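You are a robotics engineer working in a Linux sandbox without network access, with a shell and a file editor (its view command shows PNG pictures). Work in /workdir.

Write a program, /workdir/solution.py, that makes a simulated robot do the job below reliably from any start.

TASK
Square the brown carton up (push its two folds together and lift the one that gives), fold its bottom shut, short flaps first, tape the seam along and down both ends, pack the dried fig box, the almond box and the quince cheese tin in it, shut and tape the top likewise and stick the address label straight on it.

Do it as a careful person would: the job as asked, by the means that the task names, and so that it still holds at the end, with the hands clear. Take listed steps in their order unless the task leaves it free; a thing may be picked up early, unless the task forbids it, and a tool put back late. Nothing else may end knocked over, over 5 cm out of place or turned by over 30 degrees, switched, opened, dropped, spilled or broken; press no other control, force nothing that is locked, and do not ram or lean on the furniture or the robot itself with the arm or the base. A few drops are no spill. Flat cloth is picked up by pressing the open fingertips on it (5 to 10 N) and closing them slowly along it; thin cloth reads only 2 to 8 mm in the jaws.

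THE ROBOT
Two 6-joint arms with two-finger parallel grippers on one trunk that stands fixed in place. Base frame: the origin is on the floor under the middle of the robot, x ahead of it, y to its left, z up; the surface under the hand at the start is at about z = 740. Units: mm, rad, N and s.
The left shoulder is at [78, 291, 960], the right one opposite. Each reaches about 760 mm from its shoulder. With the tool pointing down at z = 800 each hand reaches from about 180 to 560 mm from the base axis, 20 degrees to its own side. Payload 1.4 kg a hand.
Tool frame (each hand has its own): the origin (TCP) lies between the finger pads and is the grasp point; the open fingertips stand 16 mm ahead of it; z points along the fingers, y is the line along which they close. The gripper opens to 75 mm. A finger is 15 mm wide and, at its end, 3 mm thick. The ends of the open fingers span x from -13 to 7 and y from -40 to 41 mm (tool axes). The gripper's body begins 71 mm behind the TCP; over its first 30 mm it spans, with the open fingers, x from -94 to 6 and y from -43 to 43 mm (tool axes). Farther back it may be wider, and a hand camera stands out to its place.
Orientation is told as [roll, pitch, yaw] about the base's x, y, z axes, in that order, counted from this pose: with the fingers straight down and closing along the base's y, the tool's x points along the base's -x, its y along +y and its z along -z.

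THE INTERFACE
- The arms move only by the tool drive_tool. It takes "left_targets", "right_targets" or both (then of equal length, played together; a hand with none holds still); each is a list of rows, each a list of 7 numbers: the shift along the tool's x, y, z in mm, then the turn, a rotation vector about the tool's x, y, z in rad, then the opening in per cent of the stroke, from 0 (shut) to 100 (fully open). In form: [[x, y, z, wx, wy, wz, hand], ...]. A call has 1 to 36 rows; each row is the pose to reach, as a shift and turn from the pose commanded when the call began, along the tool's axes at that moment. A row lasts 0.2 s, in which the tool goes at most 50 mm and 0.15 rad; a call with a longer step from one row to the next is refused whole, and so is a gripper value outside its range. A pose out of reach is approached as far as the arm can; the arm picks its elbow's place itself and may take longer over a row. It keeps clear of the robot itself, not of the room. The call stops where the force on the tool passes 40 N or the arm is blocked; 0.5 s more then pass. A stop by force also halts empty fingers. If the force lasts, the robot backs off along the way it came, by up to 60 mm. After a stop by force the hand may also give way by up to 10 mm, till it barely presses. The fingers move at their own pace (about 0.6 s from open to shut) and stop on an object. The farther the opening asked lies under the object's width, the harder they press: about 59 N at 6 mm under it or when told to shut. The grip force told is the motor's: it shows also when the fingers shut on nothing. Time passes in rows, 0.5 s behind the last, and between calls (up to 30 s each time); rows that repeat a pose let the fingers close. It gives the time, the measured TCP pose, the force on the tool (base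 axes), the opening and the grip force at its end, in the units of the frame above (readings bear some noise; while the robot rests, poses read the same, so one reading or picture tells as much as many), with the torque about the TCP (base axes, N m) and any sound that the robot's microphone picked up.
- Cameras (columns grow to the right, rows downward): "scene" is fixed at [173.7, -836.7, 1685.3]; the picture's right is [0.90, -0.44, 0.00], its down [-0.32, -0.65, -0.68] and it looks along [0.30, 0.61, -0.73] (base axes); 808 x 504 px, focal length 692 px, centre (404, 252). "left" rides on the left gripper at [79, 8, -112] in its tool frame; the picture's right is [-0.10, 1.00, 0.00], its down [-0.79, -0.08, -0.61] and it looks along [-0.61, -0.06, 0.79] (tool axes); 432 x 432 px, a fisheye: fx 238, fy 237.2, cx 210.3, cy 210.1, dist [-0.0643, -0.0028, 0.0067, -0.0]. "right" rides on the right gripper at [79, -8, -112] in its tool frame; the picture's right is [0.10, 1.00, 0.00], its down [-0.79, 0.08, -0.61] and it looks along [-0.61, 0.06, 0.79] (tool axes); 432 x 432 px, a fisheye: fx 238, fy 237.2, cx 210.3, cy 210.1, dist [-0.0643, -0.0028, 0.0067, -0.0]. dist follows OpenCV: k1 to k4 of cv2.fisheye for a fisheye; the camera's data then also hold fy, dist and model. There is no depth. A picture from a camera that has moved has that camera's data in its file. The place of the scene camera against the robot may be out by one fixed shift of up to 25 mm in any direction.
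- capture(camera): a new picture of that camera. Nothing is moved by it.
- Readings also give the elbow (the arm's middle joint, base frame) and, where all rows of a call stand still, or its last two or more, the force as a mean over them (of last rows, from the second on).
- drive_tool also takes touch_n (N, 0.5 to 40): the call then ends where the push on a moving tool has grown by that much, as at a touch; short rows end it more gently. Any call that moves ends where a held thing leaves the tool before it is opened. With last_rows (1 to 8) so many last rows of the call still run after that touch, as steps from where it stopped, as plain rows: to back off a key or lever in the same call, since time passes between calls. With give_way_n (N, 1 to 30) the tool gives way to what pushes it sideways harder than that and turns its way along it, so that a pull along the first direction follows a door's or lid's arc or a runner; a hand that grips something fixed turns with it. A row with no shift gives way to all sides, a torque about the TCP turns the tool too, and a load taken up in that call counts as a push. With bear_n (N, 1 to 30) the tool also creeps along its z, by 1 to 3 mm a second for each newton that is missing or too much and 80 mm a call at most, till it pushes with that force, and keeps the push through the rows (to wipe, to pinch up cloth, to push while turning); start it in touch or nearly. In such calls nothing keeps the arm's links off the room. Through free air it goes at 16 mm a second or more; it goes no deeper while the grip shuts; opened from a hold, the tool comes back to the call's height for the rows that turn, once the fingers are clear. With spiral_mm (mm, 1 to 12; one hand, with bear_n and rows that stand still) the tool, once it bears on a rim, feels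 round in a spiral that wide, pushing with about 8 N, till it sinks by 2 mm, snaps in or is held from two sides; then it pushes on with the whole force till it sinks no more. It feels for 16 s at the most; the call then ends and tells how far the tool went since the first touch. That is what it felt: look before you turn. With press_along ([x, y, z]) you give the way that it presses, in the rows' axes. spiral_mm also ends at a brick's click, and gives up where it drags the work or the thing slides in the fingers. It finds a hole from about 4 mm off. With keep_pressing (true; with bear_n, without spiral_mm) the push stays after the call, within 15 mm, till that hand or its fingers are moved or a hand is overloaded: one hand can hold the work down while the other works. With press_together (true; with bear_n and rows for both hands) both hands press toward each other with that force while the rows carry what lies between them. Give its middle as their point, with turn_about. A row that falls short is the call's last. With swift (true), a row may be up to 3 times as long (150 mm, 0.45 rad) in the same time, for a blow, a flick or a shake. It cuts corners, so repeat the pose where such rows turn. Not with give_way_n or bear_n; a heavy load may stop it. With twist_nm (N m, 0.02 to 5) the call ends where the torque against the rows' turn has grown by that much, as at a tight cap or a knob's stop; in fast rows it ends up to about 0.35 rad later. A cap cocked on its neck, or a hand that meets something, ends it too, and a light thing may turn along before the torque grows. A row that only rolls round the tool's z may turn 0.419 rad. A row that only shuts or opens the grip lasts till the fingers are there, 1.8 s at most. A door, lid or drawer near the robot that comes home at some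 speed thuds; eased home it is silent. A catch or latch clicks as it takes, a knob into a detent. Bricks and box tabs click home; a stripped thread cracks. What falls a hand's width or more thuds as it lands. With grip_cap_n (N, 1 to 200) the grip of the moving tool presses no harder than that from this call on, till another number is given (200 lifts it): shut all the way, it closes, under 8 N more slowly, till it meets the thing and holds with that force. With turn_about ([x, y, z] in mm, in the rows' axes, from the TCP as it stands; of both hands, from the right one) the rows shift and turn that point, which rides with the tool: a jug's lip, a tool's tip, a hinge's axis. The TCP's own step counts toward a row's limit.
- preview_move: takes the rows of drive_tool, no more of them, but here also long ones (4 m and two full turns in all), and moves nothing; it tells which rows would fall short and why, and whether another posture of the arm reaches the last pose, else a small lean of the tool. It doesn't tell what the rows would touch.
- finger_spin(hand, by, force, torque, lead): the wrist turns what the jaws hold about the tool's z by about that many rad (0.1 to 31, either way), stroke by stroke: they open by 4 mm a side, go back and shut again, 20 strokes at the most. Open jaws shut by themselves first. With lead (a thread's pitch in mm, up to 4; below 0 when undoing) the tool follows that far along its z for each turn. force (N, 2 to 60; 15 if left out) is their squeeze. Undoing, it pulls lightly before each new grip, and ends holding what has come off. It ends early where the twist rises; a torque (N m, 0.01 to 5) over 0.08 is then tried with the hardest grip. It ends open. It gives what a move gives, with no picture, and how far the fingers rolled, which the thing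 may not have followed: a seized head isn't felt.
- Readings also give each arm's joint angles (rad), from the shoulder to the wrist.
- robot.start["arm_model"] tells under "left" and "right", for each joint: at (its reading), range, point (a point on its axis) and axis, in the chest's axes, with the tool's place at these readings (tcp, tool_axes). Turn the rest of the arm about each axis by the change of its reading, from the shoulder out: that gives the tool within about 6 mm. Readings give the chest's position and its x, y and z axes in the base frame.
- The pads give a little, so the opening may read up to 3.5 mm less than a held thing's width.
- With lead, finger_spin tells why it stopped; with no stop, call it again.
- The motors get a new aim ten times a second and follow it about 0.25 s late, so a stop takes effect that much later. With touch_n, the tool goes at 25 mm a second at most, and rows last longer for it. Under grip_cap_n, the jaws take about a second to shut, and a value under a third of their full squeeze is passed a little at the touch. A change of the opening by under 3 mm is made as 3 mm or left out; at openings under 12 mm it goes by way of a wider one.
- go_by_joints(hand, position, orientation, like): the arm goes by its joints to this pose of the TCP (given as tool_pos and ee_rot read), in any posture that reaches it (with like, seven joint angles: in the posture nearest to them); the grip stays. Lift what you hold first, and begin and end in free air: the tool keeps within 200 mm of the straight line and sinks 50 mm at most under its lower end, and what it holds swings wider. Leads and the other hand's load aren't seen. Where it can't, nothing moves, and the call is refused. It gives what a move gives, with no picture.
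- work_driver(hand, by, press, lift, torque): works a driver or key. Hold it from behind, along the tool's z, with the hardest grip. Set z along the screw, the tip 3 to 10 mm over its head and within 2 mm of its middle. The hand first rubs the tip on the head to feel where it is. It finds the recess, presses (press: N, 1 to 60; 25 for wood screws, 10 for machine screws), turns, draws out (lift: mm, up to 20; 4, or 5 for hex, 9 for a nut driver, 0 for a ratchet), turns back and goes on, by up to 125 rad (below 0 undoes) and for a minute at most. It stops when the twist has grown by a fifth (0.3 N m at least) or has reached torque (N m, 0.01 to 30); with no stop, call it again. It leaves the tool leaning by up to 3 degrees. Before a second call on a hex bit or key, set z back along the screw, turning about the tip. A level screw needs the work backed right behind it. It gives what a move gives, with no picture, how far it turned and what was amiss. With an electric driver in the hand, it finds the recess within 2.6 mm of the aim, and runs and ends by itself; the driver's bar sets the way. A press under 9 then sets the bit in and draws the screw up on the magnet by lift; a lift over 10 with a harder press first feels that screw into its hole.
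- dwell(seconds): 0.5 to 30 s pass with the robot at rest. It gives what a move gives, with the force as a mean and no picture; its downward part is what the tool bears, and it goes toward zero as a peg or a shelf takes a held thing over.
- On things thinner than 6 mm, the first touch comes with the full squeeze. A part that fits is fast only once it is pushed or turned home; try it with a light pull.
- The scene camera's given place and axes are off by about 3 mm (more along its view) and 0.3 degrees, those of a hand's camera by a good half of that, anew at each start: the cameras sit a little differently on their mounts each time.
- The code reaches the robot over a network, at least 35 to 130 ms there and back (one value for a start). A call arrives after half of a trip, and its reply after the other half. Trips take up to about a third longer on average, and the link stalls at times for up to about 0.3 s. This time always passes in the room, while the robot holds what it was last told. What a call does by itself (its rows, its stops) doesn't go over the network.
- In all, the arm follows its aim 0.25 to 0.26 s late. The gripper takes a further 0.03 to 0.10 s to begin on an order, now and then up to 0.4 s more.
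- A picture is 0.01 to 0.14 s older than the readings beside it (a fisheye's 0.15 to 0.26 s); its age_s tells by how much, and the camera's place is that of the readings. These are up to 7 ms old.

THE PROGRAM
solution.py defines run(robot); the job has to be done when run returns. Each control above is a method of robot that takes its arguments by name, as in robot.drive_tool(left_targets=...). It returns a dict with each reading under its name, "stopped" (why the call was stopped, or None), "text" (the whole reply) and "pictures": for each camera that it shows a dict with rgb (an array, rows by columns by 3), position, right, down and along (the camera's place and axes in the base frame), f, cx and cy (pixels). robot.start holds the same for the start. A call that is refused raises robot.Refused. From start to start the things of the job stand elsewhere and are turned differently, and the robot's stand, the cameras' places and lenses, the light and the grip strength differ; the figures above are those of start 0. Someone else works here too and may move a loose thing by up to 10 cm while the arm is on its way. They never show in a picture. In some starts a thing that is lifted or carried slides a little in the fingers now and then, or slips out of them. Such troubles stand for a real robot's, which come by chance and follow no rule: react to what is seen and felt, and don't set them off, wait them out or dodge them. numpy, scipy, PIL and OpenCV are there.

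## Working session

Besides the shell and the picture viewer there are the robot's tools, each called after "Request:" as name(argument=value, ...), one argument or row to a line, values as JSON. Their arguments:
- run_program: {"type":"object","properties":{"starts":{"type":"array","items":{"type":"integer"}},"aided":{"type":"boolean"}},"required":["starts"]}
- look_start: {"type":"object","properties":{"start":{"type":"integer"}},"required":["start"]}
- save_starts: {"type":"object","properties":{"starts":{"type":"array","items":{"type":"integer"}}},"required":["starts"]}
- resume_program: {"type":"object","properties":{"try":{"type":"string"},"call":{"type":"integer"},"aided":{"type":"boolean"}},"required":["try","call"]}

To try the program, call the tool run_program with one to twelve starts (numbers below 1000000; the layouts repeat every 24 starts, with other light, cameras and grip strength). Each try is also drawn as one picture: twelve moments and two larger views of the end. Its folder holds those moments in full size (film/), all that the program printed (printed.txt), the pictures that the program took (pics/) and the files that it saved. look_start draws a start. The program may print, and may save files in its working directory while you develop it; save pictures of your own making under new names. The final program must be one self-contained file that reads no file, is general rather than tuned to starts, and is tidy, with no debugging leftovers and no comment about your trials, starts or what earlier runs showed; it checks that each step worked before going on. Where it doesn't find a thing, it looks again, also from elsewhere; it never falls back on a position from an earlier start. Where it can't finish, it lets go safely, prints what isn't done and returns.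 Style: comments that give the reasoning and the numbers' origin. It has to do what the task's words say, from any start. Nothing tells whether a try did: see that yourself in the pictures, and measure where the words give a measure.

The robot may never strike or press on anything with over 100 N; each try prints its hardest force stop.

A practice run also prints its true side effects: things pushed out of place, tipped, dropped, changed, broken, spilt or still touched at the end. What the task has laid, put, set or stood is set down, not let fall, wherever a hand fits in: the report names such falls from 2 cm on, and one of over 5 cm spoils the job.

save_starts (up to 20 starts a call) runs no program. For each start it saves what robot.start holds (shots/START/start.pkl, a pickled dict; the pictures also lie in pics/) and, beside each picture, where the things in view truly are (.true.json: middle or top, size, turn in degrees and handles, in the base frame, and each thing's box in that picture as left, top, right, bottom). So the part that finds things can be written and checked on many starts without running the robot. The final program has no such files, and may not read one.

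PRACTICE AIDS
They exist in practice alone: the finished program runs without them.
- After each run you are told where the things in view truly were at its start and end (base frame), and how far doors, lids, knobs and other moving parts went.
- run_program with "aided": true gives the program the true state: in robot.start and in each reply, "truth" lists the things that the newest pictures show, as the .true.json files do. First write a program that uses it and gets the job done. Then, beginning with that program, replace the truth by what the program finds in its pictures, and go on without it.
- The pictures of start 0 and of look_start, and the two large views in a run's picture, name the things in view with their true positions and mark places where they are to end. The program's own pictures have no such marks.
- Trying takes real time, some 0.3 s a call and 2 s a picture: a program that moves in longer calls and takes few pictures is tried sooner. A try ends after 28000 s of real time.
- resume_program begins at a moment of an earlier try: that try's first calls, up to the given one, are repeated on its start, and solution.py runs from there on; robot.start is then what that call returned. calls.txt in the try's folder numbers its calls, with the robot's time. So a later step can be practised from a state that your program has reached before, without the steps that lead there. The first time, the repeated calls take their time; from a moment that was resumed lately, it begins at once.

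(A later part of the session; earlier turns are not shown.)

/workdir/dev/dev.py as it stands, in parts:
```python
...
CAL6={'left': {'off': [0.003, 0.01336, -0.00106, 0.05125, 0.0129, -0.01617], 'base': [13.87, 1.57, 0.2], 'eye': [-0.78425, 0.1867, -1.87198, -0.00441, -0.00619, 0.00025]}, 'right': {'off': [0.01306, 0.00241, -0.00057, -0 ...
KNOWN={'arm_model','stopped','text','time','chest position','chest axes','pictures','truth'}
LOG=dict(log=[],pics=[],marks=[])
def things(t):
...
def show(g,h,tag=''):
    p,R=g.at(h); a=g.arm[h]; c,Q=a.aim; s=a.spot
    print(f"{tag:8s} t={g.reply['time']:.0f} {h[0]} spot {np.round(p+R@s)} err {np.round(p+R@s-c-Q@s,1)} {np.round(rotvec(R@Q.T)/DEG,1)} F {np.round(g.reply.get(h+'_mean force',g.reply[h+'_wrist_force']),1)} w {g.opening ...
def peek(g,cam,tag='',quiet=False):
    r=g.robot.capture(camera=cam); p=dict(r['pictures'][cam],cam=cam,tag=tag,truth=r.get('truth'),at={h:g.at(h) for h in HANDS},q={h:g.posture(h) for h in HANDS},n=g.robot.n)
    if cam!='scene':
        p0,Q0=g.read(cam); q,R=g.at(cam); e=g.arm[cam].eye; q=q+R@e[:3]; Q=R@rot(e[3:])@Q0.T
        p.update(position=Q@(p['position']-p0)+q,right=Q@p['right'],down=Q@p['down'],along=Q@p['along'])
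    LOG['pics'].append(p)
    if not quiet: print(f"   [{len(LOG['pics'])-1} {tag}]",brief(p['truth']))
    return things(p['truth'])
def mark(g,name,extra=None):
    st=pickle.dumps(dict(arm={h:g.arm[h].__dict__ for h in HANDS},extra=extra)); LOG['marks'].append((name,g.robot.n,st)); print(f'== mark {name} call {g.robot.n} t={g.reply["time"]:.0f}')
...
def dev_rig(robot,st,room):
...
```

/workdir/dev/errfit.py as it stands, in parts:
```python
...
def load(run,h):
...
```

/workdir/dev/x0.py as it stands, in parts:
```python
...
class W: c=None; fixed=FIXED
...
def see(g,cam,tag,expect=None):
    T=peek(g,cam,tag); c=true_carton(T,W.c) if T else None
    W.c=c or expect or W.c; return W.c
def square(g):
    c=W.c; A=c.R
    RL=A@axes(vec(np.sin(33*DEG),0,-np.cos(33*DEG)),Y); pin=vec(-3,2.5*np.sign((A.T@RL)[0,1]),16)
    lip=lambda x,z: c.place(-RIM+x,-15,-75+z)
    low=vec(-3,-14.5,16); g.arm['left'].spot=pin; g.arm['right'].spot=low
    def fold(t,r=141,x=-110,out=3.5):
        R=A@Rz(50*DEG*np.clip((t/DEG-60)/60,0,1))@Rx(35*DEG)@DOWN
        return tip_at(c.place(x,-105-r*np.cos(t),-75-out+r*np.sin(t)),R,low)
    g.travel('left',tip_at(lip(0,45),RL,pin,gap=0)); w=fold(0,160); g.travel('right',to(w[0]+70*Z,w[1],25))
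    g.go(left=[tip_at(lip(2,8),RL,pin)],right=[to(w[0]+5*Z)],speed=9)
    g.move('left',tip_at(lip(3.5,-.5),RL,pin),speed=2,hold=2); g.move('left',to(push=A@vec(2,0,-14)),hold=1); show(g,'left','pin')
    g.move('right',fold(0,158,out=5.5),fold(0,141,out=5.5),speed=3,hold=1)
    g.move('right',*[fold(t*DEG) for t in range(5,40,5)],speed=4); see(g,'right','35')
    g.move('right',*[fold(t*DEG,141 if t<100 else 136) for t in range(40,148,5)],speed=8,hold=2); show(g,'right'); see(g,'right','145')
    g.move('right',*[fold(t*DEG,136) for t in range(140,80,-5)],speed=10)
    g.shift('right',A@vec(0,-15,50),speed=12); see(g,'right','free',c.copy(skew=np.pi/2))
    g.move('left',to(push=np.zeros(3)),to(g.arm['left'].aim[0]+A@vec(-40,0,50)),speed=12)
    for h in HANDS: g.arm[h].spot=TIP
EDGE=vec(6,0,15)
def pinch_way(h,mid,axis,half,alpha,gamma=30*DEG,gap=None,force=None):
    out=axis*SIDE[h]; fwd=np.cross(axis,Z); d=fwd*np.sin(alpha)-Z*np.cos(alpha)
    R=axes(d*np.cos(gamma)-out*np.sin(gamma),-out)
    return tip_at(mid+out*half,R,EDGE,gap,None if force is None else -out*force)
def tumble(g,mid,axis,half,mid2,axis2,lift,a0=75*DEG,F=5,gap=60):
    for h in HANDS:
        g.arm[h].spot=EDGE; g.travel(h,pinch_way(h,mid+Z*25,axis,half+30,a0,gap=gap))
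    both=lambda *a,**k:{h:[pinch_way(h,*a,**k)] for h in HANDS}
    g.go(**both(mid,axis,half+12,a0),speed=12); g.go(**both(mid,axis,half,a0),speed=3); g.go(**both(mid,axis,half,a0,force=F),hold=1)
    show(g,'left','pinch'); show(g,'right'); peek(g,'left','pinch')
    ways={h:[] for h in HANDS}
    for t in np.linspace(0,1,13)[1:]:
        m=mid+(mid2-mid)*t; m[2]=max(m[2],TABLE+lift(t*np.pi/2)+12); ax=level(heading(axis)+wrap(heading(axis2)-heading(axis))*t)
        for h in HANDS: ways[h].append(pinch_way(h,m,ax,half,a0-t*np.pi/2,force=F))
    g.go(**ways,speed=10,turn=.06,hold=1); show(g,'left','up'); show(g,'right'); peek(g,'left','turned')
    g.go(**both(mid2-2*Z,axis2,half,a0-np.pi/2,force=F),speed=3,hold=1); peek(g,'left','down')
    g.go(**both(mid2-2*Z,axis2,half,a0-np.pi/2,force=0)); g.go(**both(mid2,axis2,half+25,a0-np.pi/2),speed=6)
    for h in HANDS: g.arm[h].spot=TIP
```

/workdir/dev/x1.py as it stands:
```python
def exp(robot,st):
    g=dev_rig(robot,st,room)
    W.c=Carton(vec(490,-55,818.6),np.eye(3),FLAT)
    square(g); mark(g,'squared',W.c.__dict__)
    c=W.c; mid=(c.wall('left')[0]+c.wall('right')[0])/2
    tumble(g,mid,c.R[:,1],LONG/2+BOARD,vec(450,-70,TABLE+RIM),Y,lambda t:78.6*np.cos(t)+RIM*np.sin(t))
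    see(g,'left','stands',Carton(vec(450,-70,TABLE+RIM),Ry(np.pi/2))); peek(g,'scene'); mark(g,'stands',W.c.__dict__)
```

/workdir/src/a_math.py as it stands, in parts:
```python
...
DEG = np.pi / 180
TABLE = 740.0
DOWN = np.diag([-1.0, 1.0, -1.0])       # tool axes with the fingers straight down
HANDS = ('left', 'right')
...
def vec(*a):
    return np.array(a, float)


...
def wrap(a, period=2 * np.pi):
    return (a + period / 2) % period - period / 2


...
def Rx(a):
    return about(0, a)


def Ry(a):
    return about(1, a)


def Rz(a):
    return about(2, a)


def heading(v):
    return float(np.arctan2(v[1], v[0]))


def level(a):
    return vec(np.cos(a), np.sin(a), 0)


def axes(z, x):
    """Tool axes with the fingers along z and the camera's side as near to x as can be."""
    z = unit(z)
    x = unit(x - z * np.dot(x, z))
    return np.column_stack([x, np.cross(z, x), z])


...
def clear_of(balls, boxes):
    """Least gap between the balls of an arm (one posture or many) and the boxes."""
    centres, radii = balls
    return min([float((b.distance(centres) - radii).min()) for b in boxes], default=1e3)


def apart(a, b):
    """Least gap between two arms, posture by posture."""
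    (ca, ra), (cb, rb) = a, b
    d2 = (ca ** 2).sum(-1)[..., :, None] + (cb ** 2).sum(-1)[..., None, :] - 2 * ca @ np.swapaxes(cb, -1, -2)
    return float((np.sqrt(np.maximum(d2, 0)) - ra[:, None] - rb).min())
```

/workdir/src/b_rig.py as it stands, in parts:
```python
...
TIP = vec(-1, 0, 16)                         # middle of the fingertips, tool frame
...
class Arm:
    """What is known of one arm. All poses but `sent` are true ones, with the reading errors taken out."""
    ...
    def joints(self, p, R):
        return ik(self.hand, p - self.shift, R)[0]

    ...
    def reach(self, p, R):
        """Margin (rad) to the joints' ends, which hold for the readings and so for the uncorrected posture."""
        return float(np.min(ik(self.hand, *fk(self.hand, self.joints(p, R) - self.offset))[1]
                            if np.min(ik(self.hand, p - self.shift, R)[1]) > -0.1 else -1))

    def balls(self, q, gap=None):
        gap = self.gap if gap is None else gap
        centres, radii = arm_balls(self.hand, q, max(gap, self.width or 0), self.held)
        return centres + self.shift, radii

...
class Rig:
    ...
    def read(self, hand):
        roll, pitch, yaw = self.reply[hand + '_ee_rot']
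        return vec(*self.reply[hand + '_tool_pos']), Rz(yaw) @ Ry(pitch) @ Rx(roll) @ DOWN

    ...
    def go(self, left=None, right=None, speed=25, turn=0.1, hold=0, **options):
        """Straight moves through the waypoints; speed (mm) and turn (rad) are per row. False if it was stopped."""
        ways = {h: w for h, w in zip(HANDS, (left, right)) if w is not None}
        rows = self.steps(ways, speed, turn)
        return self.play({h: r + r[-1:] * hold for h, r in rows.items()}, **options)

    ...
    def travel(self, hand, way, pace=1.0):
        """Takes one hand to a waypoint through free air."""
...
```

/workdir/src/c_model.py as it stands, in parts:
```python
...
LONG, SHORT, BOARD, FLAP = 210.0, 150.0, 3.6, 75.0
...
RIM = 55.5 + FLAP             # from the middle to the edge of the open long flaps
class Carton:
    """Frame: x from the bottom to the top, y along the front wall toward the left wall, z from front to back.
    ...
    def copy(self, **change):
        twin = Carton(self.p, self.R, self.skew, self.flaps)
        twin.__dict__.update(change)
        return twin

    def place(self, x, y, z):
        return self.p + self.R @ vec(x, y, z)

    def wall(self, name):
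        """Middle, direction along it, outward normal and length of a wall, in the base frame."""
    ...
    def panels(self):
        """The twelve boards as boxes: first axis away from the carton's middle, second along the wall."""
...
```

View /workdir/start0/pics/000_scene.png

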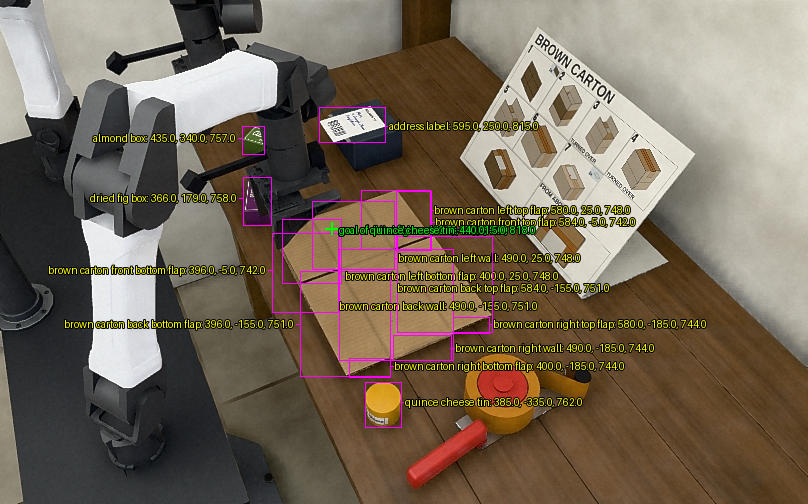

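```bash
cd /workdir && cat dev/fake.py dev/b.sh dev/L dev/env.py dev/sheet.py && ls runs | tail -5 && ls runs/016_start6 && python3 -c "
import json
t=json.load(open('shots/6/pics/000_scene.true.json'))
for x in (t if isinstance(t,list) else t['things']): print(x)
" | cut -c1-330
```

```text
# offline stand-in for the robot: follows commands exactly; reports arm-arm and reach problems
import sys,pickle,numpy as np
src=open('/workdir/solution.py').read(); ns={}; exec(src,ns); globals().update(ns)
class Fake:
    Refused=RuntimeError
    def __init__(s):
        s.start=pickle.load(open('/workdir/shots/6/start.pkl','rb')); s.r={k:v for k,v in s.start.items()}
        if ns['ST']:
            st=pickle.loads(ns['ST'])
            for h in HANDS: s.put(h,*st['arm'][h]['sent'])
            s.start=dict(s.r)
    def put(s,h,p,R): s.r[h+'_tool_pos']=list(p); s.r[h+'_ee_rot']=list(Rotation.from_matrix(R@DOWN).as_euler('xyz'))
    def drive_tool(s,**kw):
        for h in HANDS:
            t=kw.get(h+'_targets')
            if t is None: continue
            t=np.array(t); d=np.diff(np.vstack([np.zeros(7),t]),axis=0)
            if np.linalg.norm(d[:,:3],axis=1).max()>50 or np.linalg.norm(d[:,3:6],axis=1).max()>.15: print('TOO LONG ROW',h,np.linalg.norm(d[:,:3],axis=1).max(),np.linalg.norm(d[:,3:6],axis=1).max())
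            e=s.r[h+'_ee_rot']; R=Rz(e[2])@Ry(e[1])@Rx(e[0])@DOWN; s.put(h,s.r[h+'_tool_pos']+R@t[-1,:3],R@rot(t[-1,3:6])); n=len(t); s.r[h+'_grip_width']=t[-1,6]*.75
        s.r['time']+=n*.2+.6; s.r['stopped']=None; return dict(s.r)
    def dwell(s,seconds): s.r['time']+=seconds; return dict(s.r)
    def capture(s,camera): return dict(s.r,truth=None)
play=ns['Rig'].play
def checked(g,rows,**kw):
    q={h:g.arm[h].joints(np.array([r[0] for r in rows[h]]),np.array([r[1] for r in rows[h]])) if h in rows else g.arm[h].joints(*g.arm[h].aim) for h in HANDS}
    b={h:g.arm[h].balls(q[h],rows[h][-1][2] if h in rows else None) for h in HANDS}; ap=apart(b['left'],b['right'])
    m={h[0]:round(g.arm[h].reach(np.array([r[0] for r in rows[h]]),np.array([r[1] for r in rows[h]])),2) for h in rows}
    ob={h[0]:round(clear_of(b[h],ns.get('FIXED',[]))) for h in rows}
    if ap<15 or min(m.values())<.12 or min(ob.values())<10: print(f'   !! t={g.reply["time"]:.0f} apart {ap:.0f} reach {m} obst {ob}',file=sys.stdout)
    return play(g,rows,**kw)
ns['Rig'].play=checked; ns['DRY']=True
np.set_printoptions(suppress=True,precision=2,linewidth=200)
ns['peek']=lambda *a,**k:{}; ns['show']=lambda *a,**k:None
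spy=ns['Spy'](Fake()); ns['exp'](spy,pickle.loads(ns['ST']) if ns['ST'] else None)
#!/bin/bash
# usage: b.sh exp.py [run mark]
cd /workdir
cat src/[a-c]*.py dev/dev.py $1 > solution.py
python3 - "$2" "$3" >> solution.py <<'G'
import sys,pickle,glob
st=None;n=0
if sys.argv[1]:
    run=glob.glob(f'/workdir/runs/{sys.argv[1]}*')[0]; d=pickle.load(open(run+'/log.pkl','rb'))
    _,n,st=[m for m in d['marks'] if m[0]==sys.argv[2]][-1]; print('resume',run.split('/')[-1],'call',n,file=sys.stderr)
print(f'ST={st!r}\nN0={n}')
G
python3 -c "import ast;ast.parse(open('/workdir/solution.py').read())"
#!/bin/bash
cat $(ls -d /workdir/runs/* | tail -1)/log.txt | cut -c1-${1:-220}
import glob
for f in sorted(glob.glob('/workdir/src/[a-c]*.py'))+['/workdir/dev/dev.py','/workdir/dev/x0.py']: exec(open(f).read())
np.set_printoptions(suppress=True,precision=2,linewidth=200)
import sys,pickle,glob,numpy as np,cv2
from PIL import Image
# usage: sheet.py [run|last] cols scale idx[:x0,y0,x1,y1]...
run=sys.argv[1]
run=sorted(glob.glob('/workdir/runs/*'))[-1] if run=='last' else glob.glob(f'/workdir/runs/{run}*')[0]
d=pickle.load(open(run+'/log.pkl','rb')); cols=int(sys.argv[2]); H=int(sys.argv[3])
sel=sys.argv[4:] or [str(i) for i in range(len(d['pics']))]
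ims=[]
for a in sel:
    i,*c=a.split(':'); p=d['pics'][int(i)]; im=p['rgb']
    if c: x0,y0,x1,y1=map(int,c[0].split(',')); im=im[y0:y1,x0:x1]
    im=cv2.resize(im,(int(im.shape[1]*H/im.shape[0]),H),interpolation=cv2.INTER_CUBIC if H>im.shape[0] else cv2.INTER_AREA)
    cv2.putText(im,f"{i} {p['tag']}",(4,16),0,.55,(255,255,0),2); ims.append(im)
rows=[np.hstack(ims[i:i+cols]) for i in range(0,len(ims),cols)]
W=max(r.shape[1] for r in rows)
Image.fromarray(np.vstack([np.pad(r,((0,0),(0,W-r.shape[1]),(0,0))) for r in rows])).save('/workdir/v/s.png')
print(run,len(d['pics']),W,H*len(rows))
012_start6
013_start6
014_start6
015_start6
016_start6
calls.txt
film
film.png
log.pkl
log.txt
pics
printed.txt
solution.py
{'name': 'dried fig box', 'centre': [353.0, 113.0, 758.0], 'size': [100.0, 52.0, 36.0], 'yaw': -84.0, 'tilt': 0, 'foot_top_z': [740.0, 776.0], 'box': [238, 145, 294, 206]}
{'name': 'brown carton inside', 'top': [440.0, -55.0, 818.0], 'size': [198.0, 138.0], 'yaw': -90.0}
{'name': 'almond box', 'centre': [417.0, 288.0, 757.0], 'size': [85.0, 50.0, 34.0], 'yaw': -80.0, 'tilt': 0, 'foot_top_z': [740.0, 774.0], 'box': [251, 86, 293, 123]}
{'name': 'quince cheese tin', 'centre': [385.0, -385.0, 762.0], 'size': [52.0, 52.0, 44.0], 'yaw': -90.0, 'tilt': 0, 'foot_top_z': [740.0, 784.0], 'box': [387, 401, 435, 461]}
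{'name': 'address label', 'centre': [595.0, 200.0, 815.0], 'size': [76.0, 114.0, 0.0], 'yaw': -90.0, 'tilt': 0, 'foot_top_z': [814.0, 816.0], 'box': [350, 66, 422, 99]}
{'name': 'brown carton back bottom flap', 'centre': [396.0, -205.0, 751.0], 'handles': [[366.0, -239.0, 751.0]], 'moves': 'turns', 'axis': [0.0, -1.0, 0.0], 'pivot': [434.0, -205.0, 751.0], 'now': 0.0, 'shut_open': [90.0, 0.0], 'box': [311, 254, 421, 389]}
{'name': 'brown carton right bottom flap', 'centre': [400.0, -235.0, 744.0], 'handles': [[370.0, -211.0, 744.0]], 'moves': 'turns', 'axis': [0.0, 1.0, -0.03], 'pivot': [438.0, -235.0, 744.0], 'now': -0.0, 'shut_open': [90.0, 0.0], 'box': [366, 367, 421, 389]}
{'name': 'brown carton back wall', 'centre': [490.0, -205.0, 751.0], 'moves': 'turns', 'axis': [-1.0, 0.0, 0.0], 'pivot': [490.0, -310.0, 749.0], 'now': 178.0, 'shut_open': [90.0, 0.0], 'box': [360, 230, 503, 369]}
{'name': 'brown carton front bottom flap', 'centre': [396.0, -55.0, 742.0], 'handles': [[366.0, -21.0, 742.0]], 'moves': 'turns', 'axis': [0.0, 1.0, 0.0], 'pivot': [434.0, -55.0, 742.0], 'now': 0.0, 'shut_open': [90.0, 0.0], 'box': [282, 206, 360, 303]}
{'name': 'brown carton right wall', 'centre': [490.0, -235.0, 744.0], 'moves': 'turns', 'axis': [-1.0, 0.0, 0.0], 'pivot': [490.0, -160.0, 743.0], 'now': 2.0, 'shut_open': [90.0, 0.0], 'box': [425, 340, 500, 369]}
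{'name': 'brown carton left bottom flap', 'centre': [400.0, -25.0, 748.0], 'handles': [[370.0, -49.0, 749.0]], 'moves': 'turns', 'axis': [0.0, -1.0, 0.03], 'pivot': [438.0, -25.0, 748.0], 'now': 0.0, 'shut_open': [90.0, 0.0], 'box': [284, 200, 362, 267]}
{'name': 'brown carton left wall', 'centre': [490.0, -25.0, 748.0], 'moves': 'turns', 'axis': [-1.0, 0.0, 0.0], 'pivot': [490.0, -100.0, 749.0], 'now': 2.0, 'shut_open': [90.0, 0.0], 'box': [340, 175, 428, 251]}
{'name': 'brown carton back top flap', 'centre': [584.0, -205.0, 751.0], 'handles': [[614.0, -205.0, 751.0]], 'moves': 'turns', 'axis': [0.0, 1.0, 0.0], 'pivot': [546.0, -205.0, 751.0], 'now': 0.0, 'shut_open': [90.0, 0.0], 'box': [432, 217, 552, 336]}
{'name': 'brown carton right top flap', 'centre': [580.0, -235.0, 744.0], 'handles': [[610.0, -235.0, 744.0]], 'moves': 'turns', 'axis': [0.0, -1.0, 0.03], 'pivot': [542.0, -235.0, 744.0], 'now': -0.0, 'shut_open': [90.0, 0.0], 'box': [502, 319, 549, 338]}
{'name': 'label feeder', 'centre': [621.0, 200.0, 777.0], 'size': [120.0, 118.0, 75.0], 'yaw': -90.0, 'tilt': 0, 'foot_top_z': [740.0, 815.0], 'box': [356, 58, 442, 140]}
{'name': 'brown carton front top flap', 'centre': [584.0, -55.0, 742.0], 'handles': [[614.0, -55.0, 742.0]], 'moves': 'turns', 'axis': [0.0, -1.0, 0.0], 'pivot': [546.0, -55.0, 742.0], 'now': 0.0, 'shut_open': [90.0, 0.0], 'box': [431, 164, 474, 231]}
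```

```bash
cd /workdir && python3 - <<'E'
import re
s=open('dev/x0.py').read()
s=s.replace("R=A@Rz(50*DEG*np.clip((t/DEG-60)/60,0,1))@Rx(35*DEG)@DOWN","R=A@Rx(35*DEG)@Rz(50*DEG*np.clip((t/DEG-60)/60,0,1))@DOWN")
s=s.replace("gamma=30*DEG,gap=None","gamma=45*DEG,gap=None").replace("a0=75*DEG,F=5","a0=62*DEG,F=5")
open('dev/x0.py','w').write(s)
s=open('dev/x1.py').read().replace("vec(450,-70,","vec(450,-20,")
open('dev/x1.py','w').write(s)
E
dev/B dev/x1.py
```

```text
   !! t=6 apart 142 reach {'l': 0.89, 'r': 0.49} obst {'l': 89, 'r': -3}
   !! t=13 apart 130 reach {'r': 0.66} obst {'r': -8}
   !! t=15 apart 95 reach {'r': 0.54} obst {'r': 3}
   !! t=22 apart -24 reach {'r': 0.5} obst {'r': 86}
   !! t=32 apart -23 reach {'r': 0.59} obst {'r': 114}
== mark squared call 12 t=42
   !! t=60 apart 218 reach {'l': 0.24, 'r': -0.03} obst {'l': 45, 'r': 64}
   !! t=68 apart 218 reach {'l': 0.3, 'r': -0.03} obst {'l': 70, 'r': 125}
   !! t=70 apart 218 reach {'l': 0.32, 'r': 0.0} obst {'l': 70, 'r': 125}
   !! t=71 apart 228 reach {'l': 0.27, 'r': -0.06} obst {'l': 65, 'r': 110}
== mark stands call 23 t=73
```

```bash
cd /workdir && cat > /tmp/s1.py <<'E'
exec(open('dev/env.py').read())
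from itertools import product
arm={h:Arm(h) for h in HANDS}
for h in HANDS: arm[h].offset,arm[h].shift=np.array(CAL6[h]['off']),np.array(CAL6[h]['base'])
def ev(c,yaw,lean,roll,lyaw,llean,py,t=145*DEG,x=-110):
    A=c.R
    RL=A@axes(vec(np.sin(llean),0,-np.cos(llean)),Y)@Rz(lyaw); pin=vec(-3,0,16)
    pl=c.place(-RIM+3,py,-75)-RL@pin
    R=A@Rz(yaw)@Rx(lean)@Rz(roll)@DOWN; r=136
    pr=c.place(x,-105-r*np.cos(t),-75-3.5+r*np.sin(t))-R@vec(-3,-14.5,16)
    bl=arm['left'].balls(arm['left'].joints(pl,RL),0); br=arm['right'].balls(arm['right'].joints(pr,R),25)
    cc=c.copy(skew=t); P=cc.panels()
    return arm['left'].reach(pl,RL),arm['right'].reach(pr,R),apart(bl,br),clear_of(bl,[b for k,b in P.items() if k!=('bottom','front')])
c=Carton(vec(490,-55,818.6),np.eye(3))
res=[]
for yaw,lean,roll,lyaw,llean,py in product((0,20,35,50),(20,35,50),(-30,0,30),(-40,0,40),(33,45),(-15,20)):
    a=ev(c,*(np.array([yaw,lean,roll,lyaw,llean])*DEG),py); res.append((min(a[0]*100,a[1]*100,a[2],a[3]*5+10),yaw,lean,roll,lyaw,llean,py,*np.round(a,2)))
for r in sorted(res)[::-1][:15]: print(np.array(r))
E
python3 /tmp/s1.py
```

```text
[ 51.53  20.    35.   -30.    40.    45.   -15.     0.68   0.58  51.53  25.95]
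[ 50.45   0.    20.   -30.    40.    45.   -15.     0.68   0.75  50.45  25.95]
[ 50.44  20.    20.   -30.    40.    45.   -15.     0.68   0.53  50.44  25.95]
[ 50.17  20.    50.   -30.    40.    45.   -15.     0.68   0.5   51.49  25.95]
[ 49.3    0.    35.   -30.    40.    45.   -15.     0.68   0.81  49.3   25.95]
[ 49.3   20.    35.     0.    40.    45.   -15.     0.68   0.58  49.3   25.95]
[ 48.95  20.    50.     0.    40.    45.   -15.     0.68   0.5   48.95  25.95]
[ 48.66  20.    35.    30.    40.    45.   -15.     0.68   0.61  48.66  25.95]
[ 48.02  20.    50.    30.    40.    45.   -15.     0.68   0.5   48.02  25.95]
[ 46.26  20.    20.     0.    40.    45.   -15.     0.68   0.52  46.26  25.95]
[ 45.13   0.    50.   -30.    40.    45.   -15.     0.68   0.55  45.13  25.95]
[ 44.83  20.    50.   -30.    40.    45.    20.     0.69   0.5   44.83  35.29]
[ 44.59  20.    35.   -30.    40.    45.    20.     0.69   0.58  44.59  35.29]
[44.58 20.   50.    0.   40.   45.   20.    0.69  0.5  44.58 35.29]
[ 44.52   0.    20.   -30.    40.    45.    20.     0.69   0.75  44.52  35.29]
```

```bash
cd /workdir && cat >> /tmp/s1.py <<'E'
print()
for r in [r for r in sorted(res)[::-1] if r[4]==0][:10]: print(np.array(r))
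E
python3 /tmp/s1.py | tail -10
```

```text
[ 41.91  20.    50.   -30.     0.    45.   -15.     0.69   0.5   41.91  16.71]
[ 41.71  20.    35.   -30.     0.    45.   -15.     0.69   0.58  41.71  16.71]
[ 39.08  20.    50.   -30.     0.    45.    20.     0.7    0.5   39.08  22.12]
[ 38.55  20.    35.   -30.     0.    45.    20.     0.7    0.58  38.55  22.12]
[ 37.13  35.    20.     0.     0.    45.   -15.     0.69   0.37  42.14  16.71]
[ 36.35   0.    20.   -30.     0.    45.   -15.     0.69   0.75  36.35  16.71]
[ 36.01  35.    20.   -30.     0.    45.    20.     0.7    0.36  38.28  22.12]
[ 36.01  35.    20.   -30.     0.    45.   -15.     0.69   0.36  36.53  16.71]
[ 33.26   0.    35.   -30.     0.    45.    20.     0.7    0.81  33.26  22.12]
[32.86 20.   50.    0.    0.   45.   20.    0.7   0.5  32.86 22.12]
```

```bash
cd /workdir && python3 - <<'E'
s=open('dev/x0.py').read()
s=s.replace("R=A@Rx(35*DEG)@Rz(50*DEG*np.clip((t/DEG-60)/60,0,1))@DOWN","f=np.clip((t/DEG-60)/60,0,1); R=A@Rz(20*DEG*f)@Rx(35*DEG)@Rz(-25*DEG*f)@DOWN")
s=s.replace("np.sin(33*DEG),0,-np.cos(33*DEG)","np.sin(40*DEG),0,-np.cos(40*DEG)").replace("a0=62*DEG","a0=66*DEG")
open('dev/x0.py','w').write(s)
s=open('dev/x1.py').read().replace("vec(450,-20,","vec(440,-30,")
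open('dev/x1.py','w').write(s)
E
dev/B dev/x1.py
```

```text
   !! t=7 apart 144 reach {'l': 0.77, 'r': 0.49} obst {'l': 88, 'r': -3}
   !! t=14 apart 131 reach {'r': 0.66} obst {'r': -8}
   !! t=16 apart 99 reach {'r': 0.54} obst {'r': 3}
== mark squared call 12 t=43
   !! t=60 apart 218 reach {'l': 0.23, 'r': 0.08} obst {'l': 48, 'r': 59}
   !! t=69 apart 218 reach {'l': 0.27, 'r': 0.09} obst {'l': 79, 'r': 118}
   !! t=72 apart 228 reach {'l': 0.29, 'r': 0.05} obst {'l': 67, 'r': 102}
== mark stands call 23 t=73
```

Request:
run_program(
  starts=[6],
  aided=true,
)

```text
start 6: the program ran to its end; ended at 23 s after 8 calls; force stops 0; side effects: parcel right bottom is still touched; parcel front bottom is still touched; picture: runs/017_start6/film.png
truly, at the start (base frame, mm): dried fig box middle [353.0, 113.0, 758.0], turned -84.0 degrees; brown carton inside top [440.0, -55.0, 818.0], turned -90.0 degrees; almond box middle [417.0, 288.0, 757.0], turned -80.0 degrees; quince cheese tin middle [385.0, -385.0, 762.0], turned -90.0 degrees; address label middle [595.0, 200.0, 815.0], turned -90.0 degrees; brown carton back bottom flap middle [396.0, -205.0, 751.0], turned to 0.0 degrees (shut 90.0, open 0.0); brown carton right bottom flap middle [400.0, -235.0, 744.0], turned to -0.0 degrees (shut 90.0, open 0.0); brown carton back wall middle [490.0, -205.0, 751.0], turned to 178.0 degrees (shut 90.0, open 0.0); brown carton front bottom flap middle [396.0, -55.0, 742.0], turned to 0.0 degrees (shut 90.0, open 0.0); brown carton right wall middle [490.0, -235.0, 744.0], turned to 2.0 degrees (shut 90.0, open 0.0); brown carton left bottom flap middle [400.0, -25.0, 748.0], turned to 0.0 degrees (shut 90.0, open 0.0); brown carton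 left wall middle [490.0, -25.0, 748.0], turned to 2.0 degrees (shut 90.0, open 0.0); brown carton back top flap middle [584.0, -205.0, 751.0], turned to 0.0 degrees (shut 90.0, open 0.0); brown carton right top flap middle [580.0, -235.0, 744.0], turned to -0.0 degrees (shut 90.0, open 0.0); label feeder middle [621.0, 200.0, 777.0], turned -90.0 degrees; brown carton front top flap middle [584.0, -55.0, 742.0], turned to 0.0 degrees (shut 90.0, open 0.0)
truly, at the end (base frame, mm): dried fig box middle [353.0, 113.0, 758.0], turned -84.0 degrees; brown carton inside top [443.0, -56.0, 819.0], turned -90.0 degrees; almond box middle [417.0, 288.0, 757.0], turned -80.0 degrees; quince cheese tin middle [386.0, -385.0, 762.0], turned -89.0 degrees; address label middle [595.0, 200.0, 815.0], turned -90.0 degrees; brown carton front bottom flap middle [398.0, -57.0, 742.0], turned to -1.2 degrees (shut 90.0, open 0.0); brown carton left bottom flap middle [402.0, -16.0, 784.0], turned to 0.0 degrees (shut 90.0, open 0.0); brown carton right bottom flap middle [403.0, -227.0, 782.0], turned to 2.8 degrees (shut 90.0, open 0.0); brown carton back bottom flap middle [399.0, -187.0, 822.0], turned to -1.0 degrees (shut 90.0, open 0.0); brown carton right wall middle [493.0, -227.0, 780.0], turned to 29.6 degrees (shut 90.0, open 0.0); brown carton left wall middle [492.0, -15.0, 783.0], turned to 29.6 degrees (shut 90.0, open 0.0); brown carton back wall middle [493.0, -186.0, 820.0], turned to 150.4 degrees (shut 90.0, open 0.0); brown carton back top flap middle [587.0, -186.0, 819.0], turned to 0.0 degrees (shut 90.0, open 0.0); brown carton left top flap middle [582.0, -14.0, 782.0], turned to 0.0 degrees (shut 90.0, open 0.0); red tape gun middle [514.0, -466.0, 769.0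], turned 10.0 degrees; label feeder middle [621.0, 200.0, 777.0], turned -90.0 degrees
truly, parts that move: brown carton back bottom flap turns from 90 (shut) to 0 (open) degrees: 0 at the start, -1 to 0.1 on the way, -1 at the end; brown carton right bottom flap turns from 90 (shut) to 0 (open) degrees: -0 at the start, -0 to 2.8 on the way, 2.8 at the end; brown carton back wall turns from 90 (shut) to 0 (open) degrees: 178 at the start, 150.4 to 178 on the way, 150.4 at the end; brown carton front bottom flap turns from 90 (shut) to 0 (open) degrees: 0 at the start, -1.2 to 0 on the way, -1.2 at the end; brown carton right wall turns from 90 (shut) to 0 (open) degrees: 2 at the start, 2 to 29.6 on the way, 29.6 at the end; brown carton left bottom flap turns from 90 (shut) to 0 (open) degrees: 0 at the start, 0 to 0 on the way, 0 at the end; brown carton left wall turns from 90 (shut) to 0 (open) degrees: 2 at the start, 2 to 29.6 on the way, 29.6 at the end; brown carton back top flap turns from 90 (shut) to 0 (open) degrees: 0 at the start, 0 to 0 on the way, 0 at the end
```

```bash
cd /workdir && dev/L; tail -5 runs/017*/printed.txt | cut -c1-200
```

```text
pin      t=14 l spot [361. -70. 740.] err [-2.2  0.2 -2.9] [ 0.1  1.  -0.3] F [-5.3  3.6 15.9] w 0.0
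Traceback (most recent call last):
  File "solution.py", line 615, in run
    try: exp(spy,pickle.loads(ST) if ST else None)
         ~~~^^^^^^^^^^^^^^^^^^^^^^^^^^^^^^^^^^^^^^
  File "solution.py", line 674, in exp
    square(g); mark(g,'squared',W.c.__dict__)
    ~~~~~~^^^
  File "solution.py", line 646, in square
    g.move('right',*[fold(t*DEG) for t in range(5,40,5)],speed=4); see(g,'right','35')
                                                                   ~~~^^^^^^^^^^^^^^^^
  File "solution.py", line 632, in see
    T=peek(g,cam,tag); c=true_carton(T,W.c) if T else None
  File "solution.py", line 602, in peek
    r=g.robot.capture(camera=cam); p=dict(r['pictures'][cam],cam=cam,tag=tag,truth=r.get('truth'),at={h:g.at(h) for h in HANDS},q={h:g.posture(h) for h in HANDS},n=g.robot.n)
  File "solution.py", line 593, in call
    if (k not in KNOWN and not k.startswith(('left','right','stopped'))) or 'short' in k: print(f'   >> #{s.n} t={r["time"]:.0f}',k,':',r[k])
                                                                                                                  ~^^^^^^^^
KeyError: 'time'
```

```bash
cd /workdir && sed -i "s/t={r\[\"time\"\]:.0f}',k/t={r.get(\"time\",0):.0f}',k/" dev/dev.py && sed -i "s/print(f'   >> #{s.n} t={r.get(\"time\",0):.0f}',k,':',r\[k\])/print(f'   >> #{s.n} t={r.get(\"time\",0):.0f}',k,':',str(r[k])[:200])/" dev/dev.py && grep -n '>> #' dev/dev.py | cut -c1-200 && dev/B dev/x1.py | tail -1
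```

```text
47:                if (k not in KNOWN and not k.startswith(('left','right','stopped'))) or 'short' in k: print(f'   >> #{s.n} t={r.get("time",0):.0f}',k,':',str(r[k])[:200])
== mark stands call 23 t=73
```

Request:
run_program(
  starts=[6],
  aided=true,
)

```text
start 6: the program ran to its end; ended at 82 s after 31 calls; force stops 0; side effects: parcel back is still touched; picture: runs/018_start6/film.png
truly, at the start (base frame, mm): dried fig box middle [353.0, 113.0, 758.0], turned -84.0 degrees; brown carton inside top [440.0, -55.0, 818.0], turned -90.0 degrees; almond box middle [417.0, 288.0, 757.0], turned -80.0 degrees; quince cheese tin middle [385.0, -385.0, 762.0], turned -90.0 degrees; address label middle [595.0, 200.0, 815.0], turned -90.0 degrees; brown carton back bottom flap middle [396.0, -205.0, 751.0], turned to 0.0 degrees (shut 90.0, open 0.0); brown carton right bottom flap middle [400.0, -235.0, 744.0], turned to -0.0 degrees (shut 90.0, open 0.0); brown carton back wall middle [490.0, -205.0, 751.0], turned to 178.0 degrees (shut 90.0, open 0.0); brown carton front bottom flap middle [396.0, -55.0, 742.0], turned to 0.0 degrees (shut 90.0, open 0.0); brown carton right wall middle [490.0, -235.0, 744.0], turned to 2.0 degrees (shut 90.0, open 0.0); brown carton left bottom flap middle [400.0, -25.0, 748.0], turned to 0.0 degrees (shut 90.0, open 0.0); brown carton left wall middle [490.0, -25.0, 748.0], turned to 2.0 degrees (shut 90.0, open 0.0); brown carton back top flap middle [584.0, -205.0, 751.0], turned to 0.0 degrees (shut 90.0, open 0.0); brown carton right top flap middle [580.0, -235.0, 744.0], turned to -0.0 degrees (shut 90.0, open 0.0); label feeder middle [621.0, 200.0, 777.0], turned -90.0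 degrees; brown carton front top flap middle [584.0, -55.0, 742.0], turned to 0.0 degrees (shut 90.0, open 0.0)
truly, at the end (base frame, mm): dried fig box middle [352.0, 130.0, 758.0], turned -82.0 degrees; brown carton inside top [444.0, -46.0, 819.0], turned -88.0 degrees; quince cheese tin middle [385.0, -385.0, 762.0], turned -90.0 degrees; address label middle [595.0, 200.0, 815.0], turned -90.0 degrees; brown carton back wall middle [490.0, 42.0, 869.0], turned to 55.3 degrees (shut 90.0, open 0.0); brown carton back bottom flap middle [397.0, 38.0, 868.0], turned to 1.0 degrees (shut 90.0, open 0.0); brown carton left wall middle [488.0, 105.0, 804.0], turned to 124.7 degrees (shut 90.0, open 0.0); brown carton right bottom flap middle [407.0, -111.0, 806.0], turned to 1.4 degrees (shut 90.0, open 0.0); brown carton left bottom flap middle [398.0, 101.0, 805.0], turned to 1.1 degrees (shut 90.0, open 0.0); brown carton right wall middle [497.0, -107.0, 806.0], turned to 124.7 degrees (shut 90.0, open 0.0); brown carton back top flap middle [584.0, 46.0, 869.0], turned to 0.0 degrees (shut 90.0, open 0.0); brown carton left top flap middle [578.0, 109.0, 804.0], turned to 0.0 degrees (shut 90.0, open 0.0); brown carton right top flap middle [586.0, -104.0, 806.0], turned to -0.0 degrees (shut 90.0, open 0.0); brown carton front bottom flap middle [400.0, -48.0, 742.0], turned to 0.1 degrees (shut 90.0, open 0.0); label feeder middle [621.0, 200.0, 777.0], turned -90.0 degrees; brown carton front top flap middle [588.0, -40.0, 742.0], turned to 1.0 degrees (shut 90.0, open 0.0)
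truly, parts that move: brown carton back bottom flap turns from 90 (shut) to 0 (open) degrees: 0 at the start, -1.1 to 3.4 on the way, 1 at the end; brown carton right bottom flap turns from 90 (shut) to 0 (open) degrees: -0 at the start, -0 to 7.3 on the way, 1.4 at the end; brown carton back wall turns from 90 (shut) to 0 (open) degrees: 178 at the start, 45 to 178 on the way, 55.3 at the end; brown carton front bottom flap turns from 90 (shut) to 0 (open) degrees: 0 at the start, -2.7 to 0.7 on the way, 0.1 at the end; brown carton right wall turns from 90 (shut) to 0 (open) degrees: 2 at the start, 2 to 135 on the way, 124.7 at the end; brown carton left bottom flap turns from 90 (shut) to 0 (open) degrees: 0 at the start, 0 to 2.8 on the way, 1.1 at the end; brown carton left wall turns from 90 (shut) to 0 (open) degrees: 2 at the start, 2 to 135 on the way, 124.7 at the end; brown carton back top flap turns from 90 (shut) to 0 (open) degrees: 0 at the start, 0 to 0 on the way, 0 at the end
```

```bash
cd /workdir && dev/L
```

```text
pin      t=14 l spot [361. -70. 740.] err [-1.8  0.1 -2.6] [ 0.1  0.8 -0.2] F [-3.8  2.  14.4] w 0.0
   >> #8 t=0 taken : 
   [0 35] bB=-1 fB=-1 lB=0 rB=3 bT=0 fT=0 lT=0 rT=-0 rw=29 c=[493 -56 819] x[ 1.    0.01 -0.01] y[-0.01  1.    0.  ]
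         t=34 r spot [378. -61. 844.] err [ -1.8 -12.   26. ] [ 0.6  1.6 -1.1] F [ -6.  -10.5  10.4] w 25.5
   >> #11 t=0 taken : 
   [1 145] bB=0 fB=-3 lB=2 rB=6 bT=0 fT=1 rT=-0 rw=135 c=[494 -56 820] x[ 1.    0.01 -0.02] y[-0.01  1.   -0.  ]
   >> #14 t=0 taken : 
   [2 free] bB=2 fB=-0 lB=1 rB=2 bT=0 fT=1 rT=-0 rw=85 c=[492 -56 819] x[ 1.    0.01 -0.  ] y[-0.01  1.    0.  ]
== mark squared call 15 t=45
pinch    t=68 l spot [493.  46. 819.] err [1.3 0.3 0.7] [ 0.  -0.3  0.3] F [-2.1  7.4  2.4] w 59.7
         t=68 r spot [ 493. -172.  816.] err [-0.2 -1.4 -2.2] [ 0.1  0.6 -0.6] F [ 1.3 -7.3  0.7] w 60.1
   >> #22 t=0 taken : 
   [3 pinch] bB=2 fB=-0 lB=1 rB=2 bT=0 lT=0 rT=-0 rw=88 c=[501 -60 819] x[ 1.    0.07 -0.  ] y[-0.07  1.    0.  ]
up       t=77 l spot [447.  61. 914.] err [  7.1 -17.7  31.9] [-6.4 -3.5 -0.3] F [-4.8 -0.2  5.2] w 59.5
         t=77 r spot [ 447. -120.  916.] err [ 6.8 19.  33.5] [ 6.2 -2.1 -0.8] F [-4.3  0.2  5.6] w 60.0
   >> #25 t=0 taken : 
   [4 turned] bB=2 fB=0 lB=3 rB=1 bT=0 fT=1 lT=0 rT=-0 rw=96 c=[484 -33 819] x[ 1.   -0.04 -0.  ] y[0.04 1.   0.  ]
   >> #27 t=0 taken : 
   [5 down] bB=2 fB=0 lB=3 rB=1 bT=0 fT=1 lT=0 rT=-0 rw=97 c=[484 -33 818] x[ 1.   -0.04  0.  ] y[0.04 1.   0.  ]
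   >> #30 t=0 taken : 
   [6 stands] bB=1 fB=0 lB=1 rB=1 bT=0 lT=0 rT=-0 rw=124 c=[494 -44 819] x[ 1.    0.04 -0.  ] y[-0.04  1.   -0.  ]
   >> #31 t=0 taken : 
   [7 ] bB=1 fB=0 lB=1 rB=1 bT=0 lT=0 rT=-0 rw=125 c=[494 -44 818] x[ 1.    0.04 -0.  ] y[-0.04  1.   -0.  ]
== mark stands call 31 t=82
```

View /workdir/runs/018_start6/film.png

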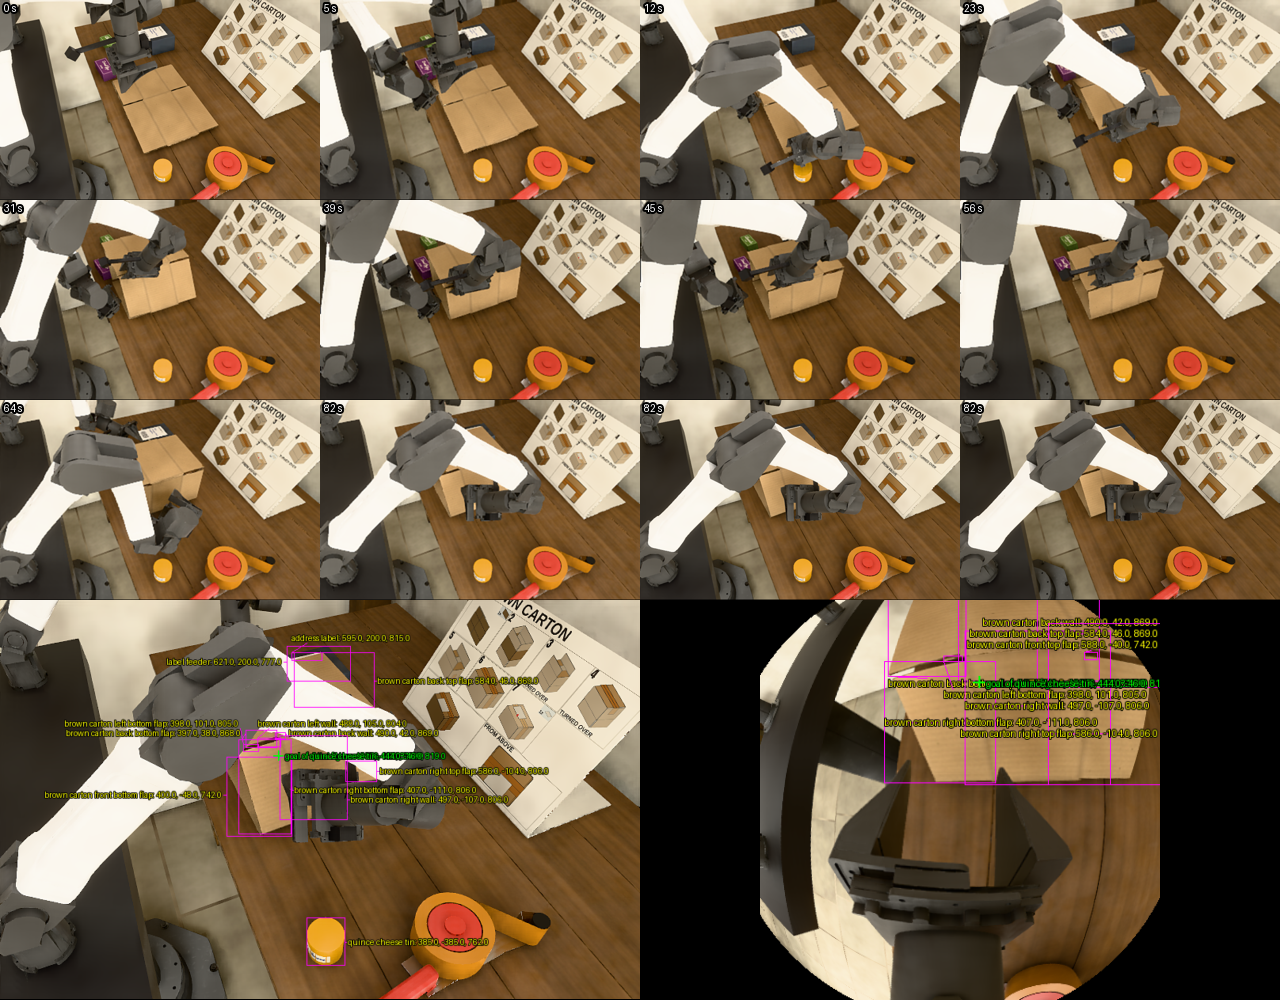

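```bash
cd /workdir && python3 dev/sheet.py last 4 380 2 3 4 6; cat runs/018*/calls.txt | tail -18 | cut -c1-150
```

```text
/workdir/runs/018_start6 8 1520 380
14 41.2 s capture
15 44.7 s drive_tool
16 55.8 s drive_tool
17 59.8 s drive_tool
18 63.5 s drive_tool
19 64.8 s drive_tool
20 66.3 s drive_tool
21 67.7 s drive_tool
22 67.9 s capture
23 75.8 s drive_tool
24 76.6 s drive_tool
25 76.8 s capture
26 78.7 s drive_tool
27 78.8 s capture
28 80.1 s drive_tool
29 81.8 s drive_tool
30 81.9 s capture
31 82.0 s capture
```

View /workdir/v/s.png

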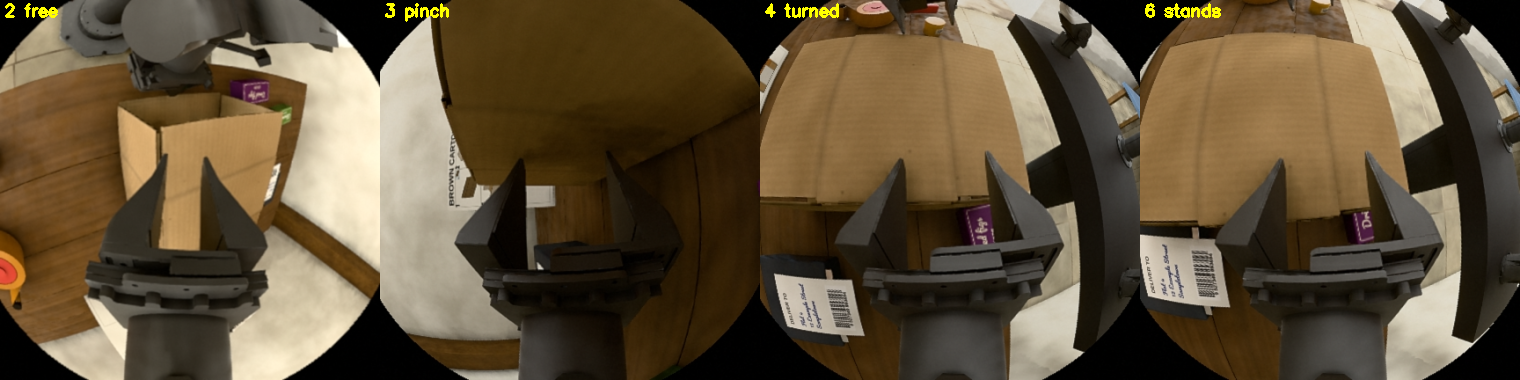

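```bash
cd /workdir
python3 - <<'E'
s=open('dev/dev.py').read()
s=s.replace("'pictures','truth'}\nLOG","'pictures','truth','taken'}\nLOG")
open('dev/dev.py','w').write(s)
E
cat > dev/x2.py <<'E'
def exp(robot,st):
    g=dev_rig(robot,st,room); W.c=Carton(0,0); W.c.__dict__.update(st['extra'])
    c=W.c; mid=(c.wall('left')[0]+c.wall('right')[0])/2; axis=c.R[:,1]; half=LONG/2+BOARD; a0=66*DEG; F=10; gap=50
    mid2=vec(440,-30,TABLE+RIM); axis2=Y; lift=lambda t:78.6*np.cos(t)+RIM*np.sin(t)
    for h in HANDS:
        g.arm[h].spot=EDGE; g.travel(h,pinch_way(h,mid+Z*25,axis,half+30,a0,gap=gap))
    both=lambda *a,**k:{h:[pinch_way(h,*a,**k)] for h in HANDS}
    g.go(**both(mid,axis,half+12,a0),speed=12); g.go(**both(mid,axis,half,a0),speed=3); peek(g,'left','touch'); g.go(**both(mid,axis,half,a0,force=F),hold=1)
    show(g,'left','pinch'); show(g,'right'); peek(g,'left','pinch'); mark(g,'pinch',W.c.__dict__)
    g.go(**both(mid+Z*25,axis,half,a0,force=F),speed=5,hold=1);  show(g,'left','lift'); show(g,'right'); peek(g,'left','lift')
    for k in range(3):
        ways={h:[] for h in HANDS}
        for t in np.linspace(0,1,13)[1+4*k:5+4*k]:
            m=mid+(mid2-mid)*t; m[2]=max(m[2],TABLE+lift(t*np.pi/2)+12); ax=level(heading(axis)+wrap(heading(axis2)-heading(axis))*t)
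            for h in HANDS: ways[h].append(pinch_way(h,m,ax,half,a0-t*np.pi/2,force=F))
        g.go(**ways,speed=10,turn=.06,hold=1); show(g,'left','up'); show(g,'right'); peek(g,'left','turned')
    g.go(**both(mid2-2*Z,axis2,half,a0-np.pi/2,force=F),speed=3,hold=1); peek(g,'left','down')
    g.go(**both(mid2-2*Z,axis2,half,a0-np.pi/2,force=0)); g.go(**both(mid2,axis2,half+25,a0-np.pi/2),speed=6)
    for h in HANDS: g.arm[h].spot=TIP
    see(g,'left','stands',Carton(vec(440,-30,TABLE+RIM),Ry(np.pi/2))); peek(g,'scene'); mark(g,'stands',W.c.__dict__)
E
dev/B dev/x2.py 018 squared
```

```text
== mark pinch call 6 t=19
   !! t=27 apart 218 reach {'l': 0.22, 'r': 0.08} obst {'l': 89, 'r': 128}
   !! t=31 apart 218 reach {'l': 0.27, 'r': 0.09} obst {'l': 79, 'r': 118}
   !! t=34 apart 228 reach {'l': 0.29, 'r': 0.05} obst {'l': 68, 'r': 102}
== mark stands call 13 t=36resume 018_start6 call 15
```

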